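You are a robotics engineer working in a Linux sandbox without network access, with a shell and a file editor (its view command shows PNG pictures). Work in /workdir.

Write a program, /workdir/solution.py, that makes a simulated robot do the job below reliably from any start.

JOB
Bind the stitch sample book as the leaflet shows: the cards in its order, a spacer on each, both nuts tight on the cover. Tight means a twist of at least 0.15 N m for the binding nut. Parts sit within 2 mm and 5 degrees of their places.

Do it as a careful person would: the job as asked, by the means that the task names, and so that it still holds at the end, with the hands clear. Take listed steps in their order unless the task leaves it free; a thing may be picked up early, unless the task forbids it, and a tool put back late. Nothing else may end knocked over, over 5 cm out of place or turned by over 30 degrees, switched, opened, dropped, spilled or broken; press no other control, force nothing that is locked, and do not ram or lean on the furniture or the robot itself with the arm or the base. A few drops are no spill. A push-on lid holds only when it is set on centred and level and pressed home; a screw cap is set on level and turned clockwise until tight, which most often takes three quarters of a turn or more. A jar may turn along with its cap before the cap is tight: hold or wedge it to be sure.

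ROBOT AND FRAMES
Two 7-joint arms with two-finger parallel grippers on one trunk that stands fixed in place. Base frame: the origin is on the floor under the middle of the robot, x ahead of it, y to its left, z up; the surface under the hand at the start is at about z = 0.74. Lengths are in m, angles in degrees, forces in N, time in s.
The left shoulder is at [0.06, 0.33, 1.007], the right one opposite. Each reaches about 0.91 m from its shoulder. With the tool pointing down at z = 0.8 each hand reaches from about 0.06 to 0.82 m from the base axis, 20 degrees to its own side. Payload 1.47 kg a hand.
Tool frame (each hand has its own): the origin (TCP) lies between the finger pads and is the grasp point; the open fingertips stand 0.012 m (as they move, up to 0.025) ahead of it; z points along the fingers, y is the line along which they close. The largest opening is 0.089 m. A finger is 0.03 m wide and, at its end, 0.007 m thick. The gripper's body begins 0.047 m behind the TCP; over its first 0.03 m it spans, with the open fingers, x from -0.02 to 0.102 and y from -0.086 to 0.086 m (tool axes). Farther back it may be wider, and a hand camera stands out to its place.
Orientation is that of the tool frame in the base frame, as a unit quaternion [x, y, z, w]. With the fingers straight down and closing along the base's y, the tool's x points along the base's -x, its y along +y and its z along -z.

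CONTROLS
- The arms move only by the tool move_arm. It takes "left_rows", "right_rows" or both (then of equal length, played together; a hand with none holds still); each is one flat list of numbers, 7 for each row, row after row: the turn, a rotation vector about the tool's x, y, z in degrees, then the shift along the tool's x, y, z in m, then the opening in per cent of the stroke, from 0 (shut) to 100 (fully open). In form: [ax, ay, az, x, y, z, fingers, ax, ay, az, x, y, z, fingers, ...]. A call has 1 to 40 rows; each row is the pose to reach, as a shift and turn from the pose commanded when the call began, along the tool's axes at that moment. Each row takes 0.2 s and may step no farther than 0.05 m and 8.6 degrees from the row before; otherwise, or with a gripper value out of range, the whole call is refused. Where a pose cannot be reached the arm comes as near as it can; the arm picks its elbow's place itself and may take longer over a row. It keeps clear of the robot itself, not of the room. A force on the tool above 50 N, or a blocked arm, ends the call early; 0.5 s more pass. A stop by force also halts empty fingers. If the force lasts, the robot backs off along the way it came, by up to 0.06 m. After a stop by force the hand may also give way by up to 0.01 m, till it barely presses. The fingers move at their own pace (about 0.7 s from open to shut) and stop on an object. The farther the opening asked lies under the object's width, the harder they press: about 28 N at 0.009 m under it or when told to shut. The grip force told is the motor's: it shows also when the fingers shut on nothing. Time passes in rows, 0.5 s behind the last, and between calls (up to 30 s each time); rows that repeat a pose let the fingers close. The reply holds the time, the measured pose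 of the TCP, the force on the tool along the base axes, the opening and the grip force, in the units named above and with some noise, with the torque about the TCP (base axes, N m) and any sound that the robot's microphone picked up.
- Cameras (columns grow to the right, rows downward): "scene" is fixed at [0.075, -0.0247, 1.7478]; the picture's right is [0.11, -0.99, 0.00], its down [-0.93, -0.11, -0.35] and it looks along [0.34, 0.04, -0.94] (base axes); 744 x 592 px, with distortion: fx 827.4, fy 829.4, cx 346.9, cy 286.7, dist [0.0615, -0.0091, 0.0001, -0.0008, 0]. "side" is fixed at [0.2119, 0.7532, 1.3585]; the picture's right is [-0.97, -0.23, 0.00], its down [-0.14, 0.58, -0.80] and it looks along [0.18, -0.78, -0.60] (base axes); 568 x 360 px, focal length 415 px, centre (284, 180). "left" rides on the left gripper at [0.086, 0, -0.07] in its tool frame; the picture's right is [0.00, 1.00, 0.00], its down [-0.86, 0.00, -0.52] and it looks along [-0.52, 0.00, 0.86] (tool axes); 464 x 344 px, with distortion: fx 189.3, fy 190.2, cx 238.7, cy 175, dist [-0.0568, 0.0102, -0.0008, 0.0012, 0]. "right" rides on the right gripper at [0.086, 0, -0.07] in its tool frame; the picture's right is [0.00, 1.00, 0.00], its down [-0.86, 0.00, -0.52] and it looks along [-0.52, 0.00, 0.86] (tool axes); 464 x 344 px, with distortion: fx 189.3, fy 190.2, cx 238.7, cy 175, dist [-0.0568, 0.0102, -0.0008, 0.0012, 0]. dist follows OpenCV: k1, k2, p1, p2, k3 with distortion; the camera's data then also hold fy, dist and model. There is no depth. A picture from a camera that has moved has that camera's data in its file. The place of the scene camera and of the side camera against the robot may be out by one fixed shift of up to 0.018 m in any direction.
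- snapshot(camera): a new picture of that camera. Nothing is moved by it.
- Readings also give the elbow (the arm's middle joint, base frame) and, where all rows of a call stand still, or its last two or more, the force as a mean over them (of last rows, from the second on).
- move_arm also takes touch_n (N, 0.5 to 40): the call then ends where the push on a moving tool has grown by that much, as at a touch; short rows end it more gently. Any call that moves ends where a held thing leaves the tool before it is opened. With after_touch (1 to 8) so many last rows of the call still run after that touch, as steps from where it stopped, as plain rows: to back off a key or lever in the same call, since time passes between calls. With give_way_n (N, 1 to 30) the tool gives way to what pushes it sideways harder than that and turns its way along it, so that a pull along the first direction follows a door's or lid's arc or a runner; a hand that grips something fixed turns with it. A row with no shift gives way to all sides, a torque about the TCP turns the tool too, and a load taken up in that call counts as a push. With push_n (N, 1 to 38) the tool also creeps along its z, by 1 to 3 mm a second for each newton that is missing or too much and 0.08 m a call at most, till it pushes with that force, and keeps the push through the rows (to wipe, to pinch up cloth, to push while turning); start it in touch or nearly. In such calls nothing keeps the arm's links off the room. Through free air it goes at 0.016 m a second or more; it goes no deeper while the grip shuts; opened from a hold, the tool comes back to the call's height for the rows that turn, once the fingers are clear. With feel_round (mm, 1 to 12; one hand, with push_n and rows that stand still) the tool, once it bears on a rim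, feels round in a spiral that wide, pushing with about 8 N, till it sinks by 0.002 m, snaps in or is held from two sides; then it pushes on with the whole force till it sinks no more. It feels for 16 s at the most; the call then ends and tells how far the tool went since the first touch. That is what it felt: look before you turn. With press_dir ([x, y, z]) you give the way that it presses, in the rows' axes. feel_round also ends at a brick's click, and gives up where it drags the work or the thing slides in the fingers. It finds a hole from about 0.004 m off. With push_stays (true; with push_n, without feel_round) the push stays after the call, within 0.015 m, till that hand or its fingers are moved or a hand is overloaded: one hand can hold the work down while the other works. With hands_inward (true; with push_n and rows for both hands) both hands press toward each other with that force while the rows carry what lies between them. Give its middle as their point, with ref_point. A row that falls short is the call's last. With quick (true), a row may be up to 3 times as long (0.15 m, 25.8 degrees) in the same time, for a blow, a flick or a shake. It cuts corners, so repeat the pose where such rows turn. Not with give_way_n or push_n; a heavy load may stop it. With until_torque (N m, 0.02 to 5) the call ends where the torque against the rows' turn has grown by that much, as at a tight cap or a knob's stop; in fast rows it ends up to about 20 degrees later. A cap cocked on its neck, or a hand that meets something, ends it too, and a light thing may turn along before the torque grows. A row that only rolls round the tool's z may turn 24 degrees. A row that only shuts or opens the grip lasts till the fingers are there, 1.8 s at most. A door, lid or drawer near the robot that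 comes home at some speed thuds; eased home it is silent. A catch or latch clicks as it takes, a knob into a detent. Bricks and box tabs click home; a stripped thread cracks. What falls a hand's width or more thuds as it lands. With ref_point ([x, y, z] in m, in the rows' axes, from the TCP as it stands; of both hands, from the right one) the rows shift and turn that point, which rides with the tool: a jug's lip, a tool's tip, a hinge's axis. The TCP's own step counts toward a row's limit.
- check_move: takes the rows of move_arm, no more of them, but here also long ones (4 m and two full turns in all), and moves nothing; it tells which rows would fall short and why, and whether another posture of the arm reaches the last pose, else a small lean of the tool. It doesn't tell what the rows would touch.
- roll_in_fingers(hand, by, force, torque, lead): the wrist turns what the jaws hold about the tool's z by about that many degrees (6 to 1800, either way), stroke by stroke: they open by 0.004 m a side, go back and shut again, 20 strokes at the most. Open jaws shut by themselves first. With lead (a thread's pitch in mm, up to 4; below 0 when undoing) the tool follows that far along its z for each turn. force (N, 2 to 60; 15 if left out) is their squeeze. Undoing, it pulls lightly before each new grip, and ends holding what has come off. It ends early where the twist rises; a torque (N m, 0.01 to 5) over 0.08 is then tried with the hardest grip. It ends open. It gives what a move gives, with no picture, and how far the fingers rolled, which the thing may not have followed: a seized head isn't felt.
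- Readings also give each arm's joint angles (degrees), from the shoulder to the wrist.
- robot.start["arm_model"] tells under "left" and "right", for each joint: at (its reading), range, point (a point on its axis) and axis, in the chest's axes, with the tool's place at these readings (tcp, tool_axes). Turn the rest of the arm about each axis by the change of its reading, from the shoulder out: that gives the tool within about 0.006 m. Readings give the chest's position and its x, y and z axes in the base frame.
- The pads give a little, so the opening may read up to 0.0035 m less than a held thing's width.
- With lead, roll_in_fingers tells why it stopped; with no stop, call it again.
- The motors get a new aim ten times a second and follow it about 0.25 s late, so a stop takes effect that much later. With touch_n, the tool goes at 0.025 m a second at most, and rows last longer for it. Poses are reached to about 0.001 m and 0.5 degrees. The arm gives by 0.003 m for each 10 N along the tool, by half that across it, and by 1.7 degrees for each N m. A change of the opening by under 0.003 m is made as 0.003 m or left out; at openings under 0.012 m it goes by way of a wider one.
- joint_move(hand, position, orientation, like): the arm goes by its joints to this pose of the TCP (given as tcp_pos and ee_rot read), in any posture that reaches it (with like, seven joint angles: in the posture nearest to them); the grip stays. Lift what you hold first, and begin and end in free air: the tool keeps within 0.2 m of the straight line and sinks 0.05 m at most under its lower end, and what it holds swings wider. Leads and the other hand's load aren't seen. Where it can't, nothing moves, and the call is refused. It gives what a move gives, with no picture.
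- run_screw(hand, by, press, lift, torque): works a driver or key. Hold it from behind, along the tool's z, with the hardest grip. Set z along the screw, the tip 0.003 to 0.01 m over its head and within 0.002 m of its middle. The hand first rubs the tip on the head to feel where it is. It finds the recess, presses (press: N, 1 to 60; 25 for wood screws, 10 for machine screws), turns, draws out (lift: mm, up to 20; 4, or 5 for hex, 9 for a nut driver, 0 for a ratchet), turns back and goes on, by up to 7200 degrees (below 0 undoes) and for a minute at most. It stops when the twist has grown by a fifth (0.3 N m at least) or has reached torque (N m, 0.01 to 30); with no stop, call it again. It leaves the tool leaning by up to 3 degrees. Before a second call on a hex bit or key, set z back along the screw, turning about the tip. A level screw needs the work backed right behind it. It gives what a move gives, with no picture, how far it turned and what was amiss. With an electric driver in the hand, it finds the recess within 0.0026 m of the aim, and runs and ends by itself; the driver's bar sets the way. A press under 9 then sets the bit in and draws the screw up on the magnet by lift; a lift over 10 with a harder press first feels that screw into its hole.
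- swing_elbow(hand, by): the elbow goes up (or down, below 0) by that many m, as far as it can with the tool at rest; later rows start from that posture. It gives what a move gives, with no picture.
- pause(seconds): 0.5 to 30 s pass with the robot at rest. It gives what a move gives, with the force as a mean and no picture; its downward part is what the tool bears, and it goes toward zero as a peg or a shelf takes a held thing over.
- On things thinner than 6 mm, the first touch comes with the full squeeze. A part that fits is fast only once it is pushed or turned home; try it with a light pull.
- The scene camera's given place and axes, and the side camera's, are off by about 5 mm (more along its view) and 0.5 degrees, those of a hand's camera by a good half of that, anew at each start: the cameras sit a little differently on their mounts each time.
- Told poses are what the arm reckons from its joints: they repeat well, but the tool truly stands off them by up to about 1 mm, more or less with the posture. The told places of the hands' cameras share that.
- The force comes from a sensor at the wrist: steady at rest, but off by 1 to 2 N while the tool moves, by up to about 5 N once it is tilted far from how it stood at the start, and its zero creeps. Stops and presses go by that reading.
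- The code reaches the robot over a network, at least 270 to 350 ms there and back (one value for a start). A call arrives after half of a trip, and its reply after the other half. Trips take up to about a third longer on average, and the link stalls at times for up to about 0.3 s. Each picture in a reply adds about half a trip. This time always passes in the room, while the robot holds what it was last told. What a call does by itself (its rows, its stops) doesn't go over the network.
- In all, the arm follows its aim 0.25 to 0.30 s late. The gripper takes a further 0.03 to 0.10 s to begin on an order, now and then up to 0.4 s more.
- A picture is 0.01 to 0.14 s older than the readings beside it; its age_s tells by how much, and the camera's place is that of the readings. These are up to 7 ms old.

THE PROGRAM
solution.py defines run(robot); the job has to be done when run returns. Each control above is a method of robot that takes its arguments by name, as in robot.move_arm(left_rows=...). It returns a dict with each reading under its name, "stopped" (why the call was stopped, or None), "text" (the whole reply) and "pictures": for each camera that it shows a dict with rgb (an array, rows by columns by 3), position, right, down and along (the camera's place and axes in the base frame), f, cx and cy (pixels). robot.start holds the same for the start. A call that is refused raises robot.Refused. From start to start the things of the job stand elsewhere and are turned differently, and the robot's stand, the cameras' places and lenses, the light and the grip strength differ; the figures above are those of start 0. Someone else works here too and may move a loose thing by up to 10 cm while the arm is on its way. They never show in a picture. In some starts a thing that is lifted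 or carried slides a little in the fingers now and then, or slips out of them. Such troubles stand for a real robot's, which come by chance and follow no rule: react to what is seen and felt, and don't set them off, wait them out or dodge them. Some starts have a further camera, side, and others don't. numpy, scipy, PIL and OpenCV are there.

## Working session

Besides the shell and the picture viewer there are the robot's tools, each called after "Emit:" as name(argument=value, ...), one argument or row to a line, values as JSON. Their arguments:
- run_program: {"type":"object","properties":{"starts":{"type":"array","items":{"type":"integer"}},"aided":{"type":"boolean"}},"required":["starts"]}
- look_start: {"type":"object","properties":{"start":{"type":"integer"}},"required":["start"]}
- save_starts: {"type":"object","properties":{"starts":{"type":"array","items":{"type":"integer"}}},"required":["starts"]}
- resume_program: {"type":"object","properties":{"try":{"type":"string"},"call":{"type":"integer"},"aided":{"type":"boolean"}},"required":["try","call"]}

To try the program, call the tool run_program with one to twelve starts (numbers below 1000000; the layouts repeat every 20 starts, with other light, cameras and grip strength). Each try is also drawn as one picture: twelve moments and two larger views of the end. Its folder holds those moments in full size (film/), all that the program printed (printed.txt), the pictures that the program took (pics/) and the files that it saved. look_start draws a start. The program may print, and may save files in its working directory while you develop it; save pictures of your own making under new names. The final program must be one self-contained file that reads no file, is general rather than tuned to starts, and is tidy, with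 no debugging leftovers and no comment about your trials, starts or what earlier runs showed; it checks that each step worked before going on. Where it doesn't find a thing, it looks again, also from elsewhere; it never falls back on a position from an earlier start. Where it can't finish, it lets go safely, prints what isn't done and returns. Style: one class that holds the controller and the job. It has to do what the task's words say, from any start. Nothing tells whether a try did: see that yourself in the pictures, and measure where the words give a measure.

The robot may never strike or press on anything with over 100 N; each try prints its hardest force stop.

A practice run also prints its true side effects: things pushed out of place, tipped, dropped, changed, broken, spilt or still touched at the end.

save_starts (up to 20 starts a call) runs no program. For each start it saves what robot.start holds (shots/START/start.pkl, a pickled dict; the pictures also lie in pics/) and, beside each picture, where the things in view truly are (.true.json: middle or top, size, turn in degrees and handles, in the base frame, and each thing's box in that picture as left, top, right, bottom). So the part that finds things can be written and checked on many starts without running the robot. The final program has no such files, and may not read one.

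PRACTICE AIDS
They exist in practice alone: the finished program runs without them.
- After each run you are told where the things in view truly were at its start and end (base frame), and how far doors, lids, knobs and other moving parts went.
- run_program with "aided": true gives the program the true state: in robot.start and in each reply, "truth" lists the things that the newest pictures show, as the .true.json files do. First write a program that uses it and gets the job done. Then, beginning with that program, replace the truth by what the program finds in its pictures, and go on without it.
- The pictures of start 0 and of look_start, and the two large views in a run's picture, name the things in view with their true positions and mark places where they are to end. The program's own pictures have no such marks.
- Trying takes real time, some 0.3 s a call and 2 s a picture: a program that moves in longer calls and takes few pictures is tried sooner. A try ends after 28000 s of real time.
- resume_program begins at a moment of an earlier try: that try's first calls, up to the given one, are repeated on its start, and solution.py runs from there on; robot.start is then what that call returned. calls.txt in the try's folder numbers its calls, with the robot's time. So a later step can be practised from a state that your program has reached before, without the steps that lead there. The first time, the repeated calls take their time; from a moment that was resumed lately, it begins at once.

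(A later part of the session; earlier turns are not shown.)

Emit:
run_program(
  starts=[1201,1205,1213,1214,1215,1216,1217,1218,1219,1220,1223,1227],
  aided=true,
)

```text
start 1201: the program ran to its end; ended at 264 s after 122 calls; force stops 0; side effects: none; picture: runs/033_start1201/film.png
truly, at the start (base frame, m): sample card middle [0.348, -0.325, 0.758], turned -90.0 degrees; spacer strip middle [0.38, 0.07, 0.756], turned 0.0 degrees; sample card middle [0.548, 0.245, 0.758], turned -90.0 degrees; spacer strip middle [0.38, 0.015, 0.756], turned 0.0 degrees; sample card middle [0.548, -0.325, 0.758], turned -90.0 degrees; spacer strip middle [0.38, -0.04, 0.756], turned 0.0 degrees; sample card middle [0.348, 0.245, 0.758], turned -90.0 degrees; spacer strip middle [0.38, -0.095, 0.756], turned 0.0 degrees; sample card middle [0.448, 0.245, 0.758], turned -90.0 degrees; spacer strip middle [0.38, -0.15, 0.756], turned 0.0 degrees; front cover middle [0.448, -0.325, 0.756], turned -90.0 degrees; binding nut middle [0.627, 0.071, 0.746], turned 130.0 degrees; binding nut middle [0.541, -0.205, 0.752], turned 87.0 degrees; book parts board middle [0.448, -0.04, 0.747], turned -90.0 degrees; back cover middle [0.523, -0.04, 0.768], turned -90.0 degrees; sample book leaflet middle [0.769, 0.064, 0.873], turned -88.0 degrees
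truly, at the end (base frame, m): sample card middle [0.524, -0.04, 0.755], turned -90.0 degrees; spacer strip middle [0.38, 0.07, 0.756], turned 0.0 degrees; sample card middle [0.548, 0.245, 0.758], turned -90.0 degrees; spacer strip middle [0.38, 0.015, 0.756], turned 0.0 degrees; sample card middle [0.548, -0.325, 0.758], turned -90.0 degrees; spacer strip middle [0.38, -0.04, 0.756], turned 0.0 degrees; sample card middle [0.348, 0.245, 0.758], turned -90.0 degrees; spacer strip middle [0.38, -0.095, 0.756], turned 0.0 degrees; sample card middle [0.448, 0.245, 0.758], turned -90.0 degrees; spacer strip middle [0.38, -0.15, 0.756], turned 0.0 degrees; front cover middle [0.448, -0.325, 0.756], turned -90.0 degrees; binding nut middle [0.627, 0.071, 0.746], turned 130.0 degrees; binding nut middle [0.541, -0.205, 0.752], turned 87.0 degrees; teal stitched napkin middle [0.636, 0.552, 0.741], its own corners [[0.768, 0.431, 0.741], [0.759, 0.675, 0.742], [0.512, 0.668, 0.741], [0.521, 0.425, 0.743]], 100% lying open
EXP knocked L0 t119 [('back', [0.537, -0.037, 0.771], -101.0, 3), ('book', [0.448, -0.04, 0.747], -90.0, 0)]
EXP after L0 t174 [('book', [0.448, -0.04, 0.747], -90.0, 0), ('back', [0.524, -0.042, 0.771], -91.0, 0)]
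Stopped because dev stop. Not done: card 1, spacer 1, card 2, spacer 2, card 3, spacer 3, card 4, spacer 4, card 5, spacer 5, the front cover, the first nut, th
wall 367.7649142742157 epoch 1798200016.436603

start 1205: the program ran to its end; ended at 218 s after 96 calls; force stops 0; side effects: none; picture: runs/033_start1205/film.png
truly, at the start (base frame, m): sample card middle [0.298, -0.375, 0.758], turned -90.0 degrees; spacer strip middle [0.33, 0.02, 0.756], turned 0.0 degrees; sample card middle [0.498, 0.195, 0.758], turned -90.0 degrees; spacer strip middle [0.33, -0.035, 0.756], turned 0.0 degrees; sample card middle [0.498, -0.375, 0.758], turned -90.0 degrees; spacer strip middle [0.33, -0.09, 0.756], turned 0.0 degrees; sample card middle [0.298, 0.195, 0.758], turned -90.0 degrees; spacer strip middle [0.33, -0.145, 0.756], turned 0.0 degrees; sample card middle [0.398, 0.195, 0.758], turned -90.0 degrees; spacer strip middle [0.33, -0.2, 0.756], turned 0.0 degrees; front cover middle [0.398, -0.375, 0.756], turned -90.0 degrees; binding nut middle [0.571, 0.112, 0.746], turned -61.0 degrees; binding nut middle [0.434, -0.263, 0.752], turned 118.0 degrees; back cover middle [0.473, -0.09, 0.768], turned -90.0 degrees; book parts board middle [0.398, -0.09, 0.747], turned -90.0 degrees; sample book leaflet middle [0.72, -0.126, 0.873], turned -95.0 degrees
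truly, at the end (base frame, m): sample card middle [0.474, -0.091, 0.753], turned -90.0 degrees; spacer strip middle [0.33, 0.02, 0.756], turned 0.0 degrees; sample card middle [0.498, 0.195, 0.758], turned -90.0 degrees; spacer strip middle [0.33, -0.035, 0.756], turned 0.0 degrees; sample card middle [0.498, -0.375, 0.758], turned -90.0 degrees; spacer strip middle [0.33, -0.09, 0.756], turned 0.0 degrees; sample card middle [0.298, 0.195, 0.758], turned -90.0 degrees; spacer strip middle [0.33, -0.145, 0.756], turned 0.0 degrees; sample card middle [0.398, 0.195, 0.758], turned -90.0 degrees; spacer strip middle [0.33, -0.2, 0.756], turned 0.0 degrees; front cover middle [0.398, -0.375, 0.756], turned -90.0 degrees; binding nut middle [0.571, 0.112, 0.746], turned -61.0 degrees; binding nut middle [0.434, -0.263, 0.752], turned 118.0 degrees; teal stitched napkin middle [0.586, 0.502, 0.741], its own corners [[0.718, 0.38, 0.741], [0.709, 0.624, 0.742], [0.463, 0.618, 0.741], [0.471, 0.374, 0.743]], 100% lying open; book parts board middle [0.398, -0.09, 0.747], turned -90.0 degrees; back cover middle [0.474, -0.09, 0.768], turned -90.0 degrees
EXP knocked L0 t125 [('back', [0.465, -0.098, 0.771], -85.0, 0), ('book', [0.398, -0.09, 0.747], -90.0, 0)]
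EXP after L0 t167 [('book', [0.398, -0.09, 0.747], -90.0, 0), ('back', [0.473, -0.09, 0.768], -90.0, 0)]
Stopped because dev stop. Not done: card 1, spacer 1, card 2, spacer 2, card 3, spacer 3, card 4, spacer 4, card 5, spacer 5, the front cover, the first nut, th
wall 303.46402621269226 epoch 1798199952.6233768

start 1213: the program ran to its end; ended at 312 s after 138 calls; force stops 0; side effects: none; picture: runs/033_start1213/film.png
truly, at the start (base frame, m): sample card middle [0.298, -0.225, 0.758], turned -90.0 degrees; spacer strip middle [0.33, 0.17, 0.756], turned 0.0 degrees; sample card middle [0.498, 0.345, 0.758], turned -90.0 degrees; spacer strip middle [0.33, 0.115, 0.756], turned 0.0 degrees; sample card middle [0.498, -0.225, 0.758], turned -90.0 degrees; spacer strip middle [0.33, 0.06, 0.756], turned 0.0 degrees; sample card middle [0.298, 0.345, 0.758], turned -90.0 degrees; spacer strip middle [0.33, 0.005, 0.756], turned 0.0 degrees; sample card middle [0.398, 0.345, 0.758], turned -90.0 degrees; spacer strip middle [0.33, -0.05, 0.756], turned 0.0 degrees; front cover middle [0.398, -0.225, 0.756], turned -90.0 degrees; binding nut middle [0.596, 0.272, 0.746], turned -10.0 degrees; binding nut middle [0.523, -0.104, 0.752], turned -172.0 degrees; book parts board middle [0.398, 0.06, 0.747], turned -90.0 degrees; back cover middle [0.473, 0.06, 0.768], turned -90.0 degrees; sample book leaflet middle [0.722, 0.018, 0.873], turned -88.0 degrees
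truly, at the end (base frame, m): sample card middle [0.472, 0.059, 0.754], turned -90.0 degrees; spacer strip middle [0.493, 0.059, 0.756], turned 90.0 degrees; sample card middle [0.498, 0.345, 0.758], turned -90.0 degrees; spacer strip middle [0.33, 0.115, 0.756], turned 0.0 degrees; sample card middle [0.498, -0.225, 0.758], turned -90.0 degrees; spacer strip middle [0.33, 0.06, 0.756], turned 0.0 degrees; sample card middle [0.298, 0.345, 0.758], turned -90.0 degrees; spacer strip middle [0.33, 0.005, 0.756], turned 0.0 degrees; sample card middle [0.398, 0.345, 0.758], turned -90.0 degrees; spacer strip middle [0.33, -0.05, 0.756], turned 0.0 degrees; front cover middle [0.398, -0.225, 0.756], turned -90.0 degrees; binding nut middle [0.596, 0.272, 0.746], turned -10.0 degrees; binding nut middle [0.523, -0.104, 0.752], turned -172.0 degrees; book parts board middle [0.398, 0.06, 0.747], turned -90.0 degrees; back cover middle [0.472, 0.059, 0.77], turned -90.0 degrees
EXP knocked L1 t151 [('back', [0.484, 0.063, 0.77], -99.0, 3), ('book', [0.398, 0.06, 0.747], -90.0, 0)]
EXP after L1 t207 [('back', [0.473, 0.059, 0.77], -90.0, 1), ('book', [0.398, 0.06, 0.747], -90.0, 0)]
Stopped because dev stop. Not done: spacer 1, card 2, spacer 2, card 3, spacer 3, card 4, spacer 4, card 5, spacer 5, the front cover, the first nut, the second
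wall 438.43694972991943 epoch 1798200013.4108481

start 1214: the program ran to its end; ended at 321 s after 140 calls; force stops 0; side effects: none; picture: runs/033_start1214/film.png
truly, at the start (base frame, m): sample card middle [0.448, -0.425, 0.758], turned -90.0 degrees; spacer strip middle [0.48, -0.03, 0.756], turned 0.0 degrees; sample card middle [0.648, 0.145, 0.758], turned -90.0 degrees; spacer strip middle [0.48, -0.085, 0.756], turned 0.0 degrees; sample card middle [0.648, -0.425, 0.758], turned -90.0 degrees; spacer strip middle [0.48, -0.14, 0.756], turned 0.0 degrees; sample card middle [0.448, 0.145, 0.758], turned -90.0 degrees; spacer strip middle [0.48, -0.195, 0.756], turned 0.0 degrees; sample card middle [0.548, 0.145, 0.758], turned -90.0 degrees; spacer strip middle [0.48, -0.25, 0.756], turned 0.0 degrees; front cover middle [0.548, -0.425, 0.756], turned -90.0 degrees; binding nut middle [0.647, -0.012, 0.752], turned -56.0 degrees; binding nut middle [0.657, -0.283, 0.752], turned 30.0 degrees; book parts board middle [0.548, -0.14, 0.747], turned -90.0 degrees; back cover middle [0.623, -0.14, 0.768], turned -90.0 degrees
truly, at the end (base frame, m): sample card middle [0.623, -0.14, 0.753], turned -90.0 degrees; spacer strip middle [0.48, -0.03, 0.756], turned 0.0 degrees; sample card middle [0.623, -0.14, 0.759], turned -90.0 degrees; spacer strip middle [0.48, -0.085, 0.756], turned 0.0 degrees; sample card middle [0.648, -0.425, 0.758], turned -90.0 degrees; spacer strip middle [0.48, -0.14, 0.756], turned 0.0 degrees; sample card middle [0.448, 0.145, 0.758], turned -90.0 degrees; spacer strip middle [0.48, -0.195, 0.756], turned 0.0 degrees; sample card middle [0.548, 0.145, 0.758], turned -90.0 degrees; spacer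 strip middle [0.643, -0.14, 0.754], turned 90.0 degrees; front cover middle [0.548, -0.425, 0.756], turned -90.0 degrees; binding nut middle [0.647, -0.012, 0.752], turned -56.0 degrees; binding nut middle [0.657, -0.283, 0.752], turned 30.0 degrees; book parts board middle [0.548, -0.14, 0.747], turned -90.0 degrees
EXP knocked L2 t206 [('back', [0.614, -0.144, 0.771], -82.0, 0), ('book', [0.548, -0.14, 0.747], -90.0, 0)]
EXP after L2 t262 [('back', [0.623, -0.14, 0.768], -90.0, 0), ('book', [0.548, -0.14, 0.747], -90.0, 0)]
Stopped because dev stop. Not done: card 2, spacer 2, card 3, spacer 3, card 4, spacer 4, card 5, spacer 5, the front cover, the first nut, the second nut, tryi
wall 452.8937714099884 epoch 1798199951.4644954

start 1215: the program ran to its end; ended at 531 s after 239 calls; force stops 0; side effects: none; picture: runs/033_start1215/film.png
truly, at the start (base frame, m): sample card middle [0.298, -0.325, 0.758], turned -90.0 degrees; spacer strip middle [0.33, 0.07, 0.756], turned 0.0 degrees; sample card middle [0.498, 0.245, 0.758], turned -90.0 degrees; spacer strip middle [0.33, 0.015, 0.756], turned 0.0 degrees; sample card middle [0.498, -0.325, 0.758], turned -90.0 degrees; spacer strip middle [0.33, -0.04, 0.756], turned 0.0 degrees; sample card middle [0.298, 0.245, 0.758], turned -90.0 degrees; spacer strip middle [0.33, -0.095, 0.756], turned 0.0 degrees; sample card middle [0.398, 0.245, 0.758], turned -90.0 degrees; spacer strip middle [0.33, -0.15, 0.756], turned 0.0 degrees; front cover middle [0.398, -0.325, 0.756], turned -90.0 degrees; binding nut middle [0.588, -0.023, 0.746], turned 124.0 degrees; binding nut middle [0.568, -0.143, 0.747], turned 78.0 degrees; back cover middle [0.473, -0.04, 0.768], turned -90.0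 degrees; book parts board middle [0.398, -0.04, 0.747], turned -90.0 degrees; sample book leaflet middle [0.718, -0.04, 0.873], turned -90.0 degrees
truly, at the end (base frame, m): sample card middle [0.473, -0.04, 0.753], turned -90.0 degrees; spacer strip middle [0.493, -0.039, 0.76], turned -90.0 degrees; sample card middle [0.473, -0.039, 0.759], turned -90.0 degrees; spacer strip middle [0.331, 0.023, 0.754], turned -20.0 degrees; sample card middle [0.473, -0.04, 0.765], turned -90.0 degrees; spacer strip middle [0.493, -0.04, 0.772], turned 90.0 degrees; sample card middle [0.473, -0.039, 0.771], turned -90.0 degrees; spacer strip middle [0.493, -0.04, 0.766], turned 90.0 degrees; sample card middle [0.398, 0.245, 0.758], turned -90.0 degrees; spacer strip middle [0.493, -0.04, 0.754], turned -90.0 degrees; front cover middle [0.398, -0.325, 0.756], turned -90.0 degrees; binding nut middle [0.588, -0.023, 0.746], turned 124.0 degrees; binding nut middle [0.568, -0.143, 0.747], turned 78.0 degrees; teal stitched napkin middle [0.586, 0.552, 0.741], its own corners [[0.718, 0.43, 0.741], [0.709, 0.674, 0.742], [0.463, 0.668, 0.741], [0.471, 0.424, 0.743]], 100% lying open; book parts board middle [0.398, -0.04, 0.747], turned -90.0 degrees
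Stopped because dev stop. Not done: spacer 4, card 5, spacer 5, the front cover, the first nut, the second nut, trying the first nut again.
wall 786.82688331604 epoch 1798199951.4421945

start 1216: the program ran to its end; ended at 339 s after 153 calls; force stops 0; side effects: none; picture: runs/033_start1216/film.png
truly, at the start (base frame, m): sample card middle [0.348, -0.375, 0.758], turned -90.0 degrees; spacer strip middle [0.38, 0.02, 0.756], turned 0.0 degrees; sample card middle [0.548, 0.195, 0.758], turned -90.0 degrees; spacer strip middle [0.38, -0.035, 0.756], turned 0.0 degrees; sample card middle [0.548, -0.375, 0.758], turned -90.0 degrees; spacer strip middle [0.38, -0.09, 0.756], turned 0.0 degrees; sample card middle [0.348, 0.195, 0.758], turned -90.0 degrees; spacer strip middle [0.38, -0.145, 0.756], turned 0.0 degrees; sample card middle [0.448, 0.195, 0.758], turned -90.0 degrees; spacer strip middle [0.38, -0.2, 0.756], turned 0.0 degrees; front cover middle [0.448, -0.375, 0.756], turned -90.0 degrees; binding nut middle [0.592, -0.075, 0.752], turned -163.0 degrees; binding nut middle [0.483, -0.234, 0.752], turned -107.0 degrees; book parts board middle [0.448, -0.09, 0.747], turned -90.0 degrees; back cover middle [0.523, -0.09, 0.768], turned -90.0 degrees; sample book leaflet middle [0.771, -0.101, 0.873], turned -100.0 degrees
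truly, at the end (base frame, m): sample card middle [0.523, -0.09, 0.753], turned -90.0 degrees; spacer strip middle [0.544, -0.09, 0.76], turned -90.0 degrees; sample card middle [0.524, -0.09, 0.759], turned -90.0 degrees; spacer strip middle [0.38, -0.035, 0.756], turned 0.0 degrees; sample card middle [0.548, -0.375, 0.758], turned -90.0 degrees; spacer strip middle [0.38, -0.09, 0.756], turned 0.0 degrees; sample card middle [0.348, 0.195, 0.758], turned -90.0 degrees; spacer strip middle [0.38, -0.145, 0.756], turned 0.0 degrees; sample card middle [0.448, 0.195, 0.758], turned -90.0 degrees; spacer strip middle [0.544, -0.09, 0.754], turned 90.0 degrees; front cover middle [0.448, -0.375, 0.756], turned -90.0 degrees; binding nut middle [0.592, -0.075, 0.752], turned -163.0 degrees; binding nut middle [0.483, -0.234, 0.752], turned -107.0 degrees; book parts board middle [0.448, -0.09, 0.747], turned -90.0 degrees; teal stitched napkin middle [0.636, 0.502, 0.741], its own corners [[0.768, 0.38, 0.741], [0.759, 0.624, 0.742], [0.513, 0.618, 0.741], [0.521, 0.374, 0.743]], 100% lying open; back cover middle [0.524, -0.09, 0.768], turned -90.0 degrees
EXP knocked L3 t246 [('back', [0.523, -0.083, 0.77], -90.0, 1), ('book', [0.448, -0.09, 0.747], -90.0, 0)]
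EXP after L3 t288 [('book', [0.448, -0.09, 0.747], -90.0, 0), ('back', [0.524, -0.09, 0.768], -90.0, 0)]
Stopped because dev stop. Not done: spacer 2, card 3, spacer 3, card 4, spacer 4, card 5, spacer 5, the front cover, the first nut, the second nut, trying the f
wall 490.13505482673645 epoch 1798199984.7524443

start 1217: the program ran to its end; ended at 273 s after 113 calls; force stops 0; side effects: none; picture: runs/033_start1217/film.png
truly, at the start (base frame, m): sample card middle [0.448, -0.225, 0.758], turned -90.0 degrees; spacer strip middle [0.48, 0.17, 0.756], turned 0.0 degrees; sample card middle [0.648, 0.345, 0.758], turned -90.0 degrees; spacer strip middle [0.48, 0.115, 0.756], turned 0.0 degrees; sample card middle [0.648, -0.225, 0.758], turned -90.0 degrees; spacer strip middle [0.48, 0.06, 0.756], turned 0.0 degrees; sample card middle [0.448, 0.345, 0.758], turned -90.0 degrees; spacer strip middle [0.48, 0.005, 0.756], turned 0.0 degrees; sample card middle [0.548, 0.345, 0.758], turned -90.0 degrees; spacer strip middle [0.48, -0.05, 0.756], turned 0.0 degrees; front cover middle [0.548, -0.225, 0.756], turned -90.0 degrees; binding nut middle [0.692, 0.071, 0.752], turned 116.0 degrees; binding nut middle [0.734, -0.153, 0.746], turned 103.0 degrees; book parts board middle [0.548, 0.06, 0.747], turned -90.0 degrees; back cover middle [0.623, 0.06, 0.768], turned -90.0 degrees
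truly, at the end (base frame, m): sample card middle [0.624, 0.061, 0.753], turned -90.0 degrees; spacer strip middle [0.644, 0.061, 0.754], turned -90.0 degrees; sample card middle [0.623, 0.061, 0.759], turned -89.0 degrees; spacer strip middle [0.644, 0.06, 0.76], turned 90.0 degrees; sample card middle [0.648, -0.225, 0.758], turned -90.0 degrees; spacer strip middle [0.48, 0.06, 0.756], turned 0.0 degrees; sample card middle [0.448, 0.345, 0.758], turned -90.0 degrees; spacer strip middle [0.48, 0.005, 0.756], turned 0.0 degrees; sample card middle [0.548, 0.345, 0.758], turned -90.0 degrees; spacer strip middle [0.48, -0.05, 0.756], turned 0.0 degrees; front cover middle [0.548, -0.225, 0.756], turned -90.0 degrees; binding nut middle [0.692, 0.071, 0.752], turned 116.0 degrees; binding nut middle [0.734, -0.153, 0.746], turned 103.0 degrees
Stopped because dev stop. Not done: spacer 2, card 3, spacer 3, card 4, spacer 4, card 5, spacer 5, the front cover, the first nut, the second nut, trying the f
wall 388.5178129673004 epoch 1798199983.7820344

start 1218: the program ran to its end; ended at 374 s after 167 calls; force stops 0; side effects: none; picture: runs/033_start1218/film.png
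truly, at the start (base frame, m): sample card middle [0.448, -0.275, 0.758], turned -90.0 degrees; spacer strip middle [0.48, 0.12, 0.756], turned 0.0 degrees; sample card middle [0.648, 0.295, 0.758], turned -90.0 degrees; spacer strip middle [0.48, 0.065, 0.756], turned 0.0 degrees; sample card middle [0.648, -0.275, 0.758], turned -90.0 degrees; spacer strip middle [0.48, 0.01, 0.756], turned 0.0 degrees; sample card middle [0.448, 0.295, 0.758], turned -90.0 degrees; spacer strip middle [0.48, -0.045, 0.756], turned 0.0 degrees; sample card middle [0.548, 0.295, 0.758], turned -90.0 degrees; spacer strip middle [0.48, -0.1, 0.756], turned 0.0 degrees; front cover middle [0.548, -0.275, 0.756], turned -90.0 degrees; binding nut middle [0.714, 0.033, 0.75], turned -117.0 degrees; binding nut middle [0.679, -0.161, 0.752], turned -21.0 degrees; book parts board middle [0.548, 0.01, 0.747], turned -90.0 degrees; back cover middle [0.623, 0.01, 0.768], turned -90.0 degrees
truly, at the end (base frame, m): sample card middle [0.623, 0.01, 0.753], turned -90.0 degrees; spacer strip middle [0.643, 0.01, 0.76], turned 90.0 degrees; sample card middle [0.623, 0.011, 0.759], turned -90.0 degrees; spacer strip middle [0.48, 0.065, 0.756], turned 0.0 degrees; sample card middle [0.624, 0.01, 0.765], turned -90.0 degrees; spacer strip middle [0.48, 0.01, 0.756], turned 0.0 degrees; sample card middle [0.448, 0.295, 0.758], turned -90.0 degrees; spacer strip middle [0.48, -0.045, 0.756], turned 0.0 degrees; sample card middle [0.548, 0.295, 0.758], turned -90.0 degrees; spacer strip middle [0.642, 0.01, 0.754], turned -90.0 degrees; front cover middle [0.548, -0.275, 0.756], turned -90.0 degrees; binding nut middle [0.714, 0.033, 0.75], turned -117.0 degrees; binding nut middle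 [0.679, -0.161, 0.752], turned -21.0 degrees
EXP knocked L4 t278 [('back', [0.631, 0.01, 0.77], -83.0, 4), ('book', [0.548, 0.01, 0.747], -90.0, 0)]
EXP after L4 t321 [('book', [0.548, 0.01, 0.747], -90.0, 0), ('back', [0.623, 0.01, 0.768], -90.0, 0)]
Stopped because dev stop. Not done: card 3, spacer 3, card 4, spacer 4, card 5, spacer 5, the front cover, the first nut, the second nut, trying the first nut a
wall 531.9790954589844 epoch 1798199986.1031091

start 1219: the program ran to its end; ended at 475 s after 206 calls; force stops 0; side effects: none; picture: runs/033_start1219/film.png
truly, at the start (base frame, m): sample card middle [0.298, -0.425, 0.758], turned -90.0 degrees; spacer strip middle [0.33, -0.03, 0.756], turned 0.0 degrees; sample card middle [0.498, 0.145, 0.758], turned -90.0 degrees; spacer strip middle [0.33, -0.085, 0.756], turned 0.0 degrees; sample card middle [0.498, -0.425, 0.758], turned -90.0 degrees; spacer strip middle [0.33, -0.14, 0.756], turned 0.0 degrees; sample card middle [0.298, 0.145, 0.758], turned -90.0 degrees; spacer strip middle [0.33, -0.195, 0.756], turned 0.0 degrees; sample card middle [0.398, 0.145, 0.758], turned -90.0 degrees; spacer strip middle [0.33, -0.25, 0.756], turned 0.0 degrees; front cover middle [0.398, -0.425, 0.756], turned -90.0 degrees; binding nut middle [0.553, -0.055, 0.752], turned -15.0 degrees; binding nut middle [0.385, -0.285, 0.752], turned -8.0 degrees; back cover middle [0.473, -0.14, 0.768], turned -90.0 degrees; book parts board middle [0.398, -0.14, 0.747], turned -90.0 degrees; sample book leaflet middle [0.71, -0.154, 0.873], turned -96.0 degrees
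truly, at the end (base frame, m): sample card middle [0.473, -0.141, 0.754], turned -90.0 degrees; spacer strip middle [0.33, -0.03, 0.756], turned 0.0 degrees; sample card middle [0.472, -0.14, 0.76], turned -90.0 degrees; spacer strip middle [0.33, -0.085, 0.756], turned 0.0 degrees; sample card middle [0.473, -0.14, 0.766], turned -90.0 degrees; spacer strip middle [0.493, -0.14, 0.768], turned -90.0 degrees; sample card middle [0.298, 0.145, 0.758], turned -90.0 degrees; spacer strip middle [0.493, -0.141, 0.762], turned -90.0 degrees; sample card middle [0.398, 0.145, 0.758], turned -90.0 degrees; spacer strip middle [0.493, -0.14, 0.756], turned -90.0 degrees; front cover middle [0.398, -0.425, 0.756], turned -90.0 degrees; binding nut middle [0.553, -0.055, 0.752], turned -15.0 degrees; binding nut middle [0.385, -0.285, 0.752], turned -8.0 degrees; book parts board middle [0.398, -0.14, 0.747], turned -90.0 degrees; teal stitched napkin middle [0.586, 0.452, 0.741], its own corners [[0.718, 0.33, 0.741], [0.709, 0.574, 0.742], [0.463, 0.568, 0.741], [0.471, 0.324, 0.743]], 100% lying open; back cover middle [0.473, -0.141, 0.77], turned -90.0 degrees
EXP knocked L5 t370 [('back', [0.467, -0.144, 0.771], -96.0, 0), ('book', [0.398, -0.14, 0.747], -90.0, 0)]
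EXP after L5 t426 [('back', [0.473, -0.141, 0.77], -90.0, 1), ('book', [0.398, -0.14, 0.747], -90.0, 0)]
Stopped because dev stop. Not done: spacer 3, card 4, spacer 4, card 5, spacer 5, the front cover, the first nut, the second nut, trying the first nut again.
wall 694.7844135761261 epoch 1798199951.4500105

start 1220: the program ran to its end; ended at 204 s after 91 calls; force stops 0; side effects: none; picture: runs/033_start1220/film.png
truly, at the start (base frame, m): sample card middle [0.348, -0.275, 0.758], turned -90.0 degrees; spacer strip middle [0.38, 0.12, 0.756], turned 0.0 degrees; sample card middle [0.548, 0.295, 0.758], turned -90.0 degrees; spacer strip middle [0.38, 0.065, 0.756], turned 0.0 degrees; sample card middle [0.548, -0.275, 0.758], turned -90.0 degrees; spacer strip middle [0.38, 0.01, 0.756], turned 0.0 degrees; sample card middle [0.348, 0.295, 0.758], turned -90.0 degrees; spacer strip middle [0.38, -0.045, 0.756], turned 0.0 degrees; sample card middle [0.448, 0.295, 0.758], turned -90.0 degrees; spacer strip middle [0.38, -0.1, 0.756], turned 0.0 degrees; front cover middle [0.448, -0.275, 0.756], turned -90.0 degrees; binding nut middle [0.604, 0.235, 0.752], turned -105.0 degrees; binding nut middle [0.335, -0.134, 0.752], turned -99.0 degrees; book parts board middle [0.448, 0.01, 0.747], turned -90.0 degrees; back cover middle [0.523, 0.01, 0.768], turned -90.0 degrees; sample book leaflet middle [0.747, -0.022, 0.873], turned -90.0 degrees
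truly, at the end (base frame, m): sample card middle [0.522, 0.01, 0.753], turned -90.0 degrees; spacer strip middle [0.38, 0.12, 0.756], turned 0.0 degrees; sample card middle [0.548, 0.295, 0.758], turned -90.0 degrees; spacer strip middle [0.38, 0.065, 0.756], turned 0.0 degrees; sample card middle [0.548, -0.275, 0.758], turned -90.0 degrees; spacer strip middle [0.38, 0.01, 0.756], turned 0.0 degrees; sample card middle [0.348, 0.295, 0.758], turned -90.0 degrees; spacer strip middle [0.38, -0.045, 0.756], turned 0.0 degrees; sample card middle [0.448, 0.295, 0.758], turned -90.0 degrees; spacer strip middle [0.38, -0.1, 0.756], turned 0.0 degrees; front cover middle [0.448, -0.275, 0.756], turned -90.0 degrees; binding nut middle [0.604, 0.235, 0.752], turned -105.0 degrees; binding nut middle [0.335, -0.134, 0.752], turned -99.0 degrees
EXP knocked L0 t109 [('back', [0.538, 0.01, 0.77], -90.0, 4), ('book', [0.448, 0.01, 0.747], -90.0, 0)]
EXP after L0 t151 [('book', [0.448, 0.01, 0.747], -90.0, 0), ('back', [0.523, 0.011, 0.768], -90.0, 0)]
Stopped because dev stop. Not done: card 1, spacer 1, card 2, spacer 2, card 3, spacer 3, card 4, spacer 4, card 5, spacer 5, the front cover, the first nut, th
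wall 283.3819200992584 epoch 1798199985.7589731

start 1223: the program ran to its end; ended at 601 s after 281 calls; force stops 0; side effects: none; picture: runs/033_start1223/film.png
truly, at the start (base frame, m): sample card middle [0.398, -0.275, 0.758], turned -90.0 degrees; spacer strip middle [0.43, 0.12, 0.756], turned 0.0 degrees; sample card middle [0.598, 0.295, 0.758], turned -90.0 degrees; spacer strip middle [0.43, 0.065, 0.756], turned 0.0 degrees; sample card middle [0.598, -0.275, 0.758], turned -90.0 degrees; spacer strip middle [0.43, 0.01, 0.756], turned 0.0 degrees; sample card middle [0.398, 0.295, 0.758], turned -90.0 degrees; spacer strip middle [0.43, -0.045, 0.756], turned 0.0 degrees; sample card middle [0.498, 0.295, 0.758], turned -90.0 degrees; spacer strip middle [0.43, -0.1, 0.756], turned 0.0 degrees; front cover middle [0.498, -0.275, 0.756], turned -90.0 degrees; binding nut middle [0.615, 0.172, 0.752], turned 36.0 degrees; binding nut middle [0.345, -0.16, 0.752], turned 28.0 degrees; book parts board middle [0.498, 0.01, 0.747], turned -90.0 degrees; back cover middle [0.573, 0.01, 0.768], turned -90.0 degrees; sample book leaflet middle [0.798, -0.007, 0.873], turned -84.0 degrees
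truly, at the end (base frame, m): sample card middle [0.574, 0.01, 0.754], turned -90.0 degrees; spacer strip middle [0.594, 0.011, 0.763], turned 90.0 degrees; sample card middle [0.574, 0.01, 0.76], turned -90.0 degrees; spacer strip middle [0.593, 0.01, 0.775], turned 90.0 degrees; sample card middle [0.574, 0.009, 0.766], turned -90.0 degrees; spacer strip middle [0.43, 0.01, 0.756], turned 0.0 degrees; sample card middle [0.574, 0.01, 0.772], turned -90.0 degrees; spacer strip middle [0.594, 0.01, 0.769], turned -90.0 degrees; sample card middle [0.573, 0.011, 0.778], turned -90.0 degrees; spacer strip middle [0.595, 0.01, 0.757], turned -90.0 degrees; front cover middle [0.498, -0.275, 0.756], turned -90.0 degrees; binding nut middle [0.615, 0.172, 0.752], turned 36.0 degrees; binding nut middle [0.345, -0.16, 0.752], turned 28.0 degrees
EXP knocked L8 t489 [('back', [0.585, 0.013, 0.771], -99.0, 3), ('book', [0.498, 0.01, 0.747], -90.0, 0)]
EXP after L8 t540 [('book', [0.498, 0.01, 0.747], -90.0, 0), ('back', [0.575, 0.01, 0.77], -90.0, 3)]
Stopped because dev stop. Not done: card 5, spacer 5, the front cover, the first nut, the second nut, trying the first nut again.
wall 916.0048649311066 epoch 1798200015.9550219

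start 1227: the program ran to its end; ended at 264 s after 113 calls; force stops 0; side effects: none; picture: runs/033_start1227/film.png
truly, at the start (base frame, m): sample card middle [0.398, -0.325, 0.758], turned -90.0 degrees; spacer strip middle [0.43, 0.07, 0.756], turned 0.0 degrees; sample card middle [0.598, 0.245, 0.758], turned -90.0 degrees; spacer strip middle [0.43, 0.015, 0.756], turned 0.0 degrees; sample card middle [0.598, -0.325, 0.758], turned -90.0 degrees; spacer strip middle [0.43, -0.04, 0.756], turned 0.0 degrees; sample card middle [0.398, 0.245, 0.758], turned -90.0 degrees; spacer strip middle [0.43, -0.095, 0.756], turned 0.0 degrees; sample card middle [0.498, 0.245, 0.758], turned -90.0 degrees; spacer strip middle [0.43, -0.15, 0.756], turned 0.0 degrees; front cover middle [0.498, -0.325, 0.756], turned -90.0 degrees; binding nut middle [0.638, 0.103, 0.752], turned 37.0 degrees; binding nut middle [0.646, -0.213, 0.752], turned 67.0 degrees; book parts board middle [0.498, -0.04, 0.747], turned -90.0 degrees; back cover middle [0.573, -0.04, 0.768], turned -90.0 degrees; sample book leaflet middle [0.82, -0.121, 0.873], turned -92.0 degrees
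truly, at the end (base frame, m): sample card middle [0.573, -0.04, 0.753], turned -90.0 degrees; spacer strip middle [0.43, 0.07, 0.756], turned 0.0 degrees; sample card middle [0.598, 0.245, 0.758], turned -90.0 degrees; spacer strip middle [0.43, 0.015, 0.756], turned 0.0 degrees; sample card middle [0.598, -0.325, 0.758], turned -90.0 degrees; spacer strip middle [0.43, -0.04, 0.756], turned 0.0 degrees; sample card middle [0.398, 0.245, 0.758], turned -90.0 degrees; spacer strip middle [0.43, -0.095, 0.756], turned 0.0 degrees; sample card middle [0.498, 0.245, 0.758], turned -90.0 degrees; spacer strip middle [0.593, -0.04, 0.754], turned -90.0 degrees; front cover middle [0.498, -0.325, 0.756], turned -90.0 degrees; binding nut middle [0.638, 0.103, 0.752], turned 37.0 degrees; binding nut middle [0.646, -0.213, 0.752], turned 67.0 degrees
EXP knocked L1 t168 [('back', [0.579, -0.05, 0.771], -87.0, 0), ('book', [0.498, -0.04, 0.747], -90.0, 0)]
EXP after L1 t211 [('back', [0.573, -0.039, 0.768], -90.0, 0), ('book', [0.498, -0.04, 0.747], -90.0, 0)]
Stopped because dev stop. Not done: spacer 1, card 2, spacer 2, card 3, spacer 3, card 4, spacer 4, card 5, spacer 5, the front cover, the first nut, the second
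wall 372.5860667228699 epoch 1798200014.7182112
```

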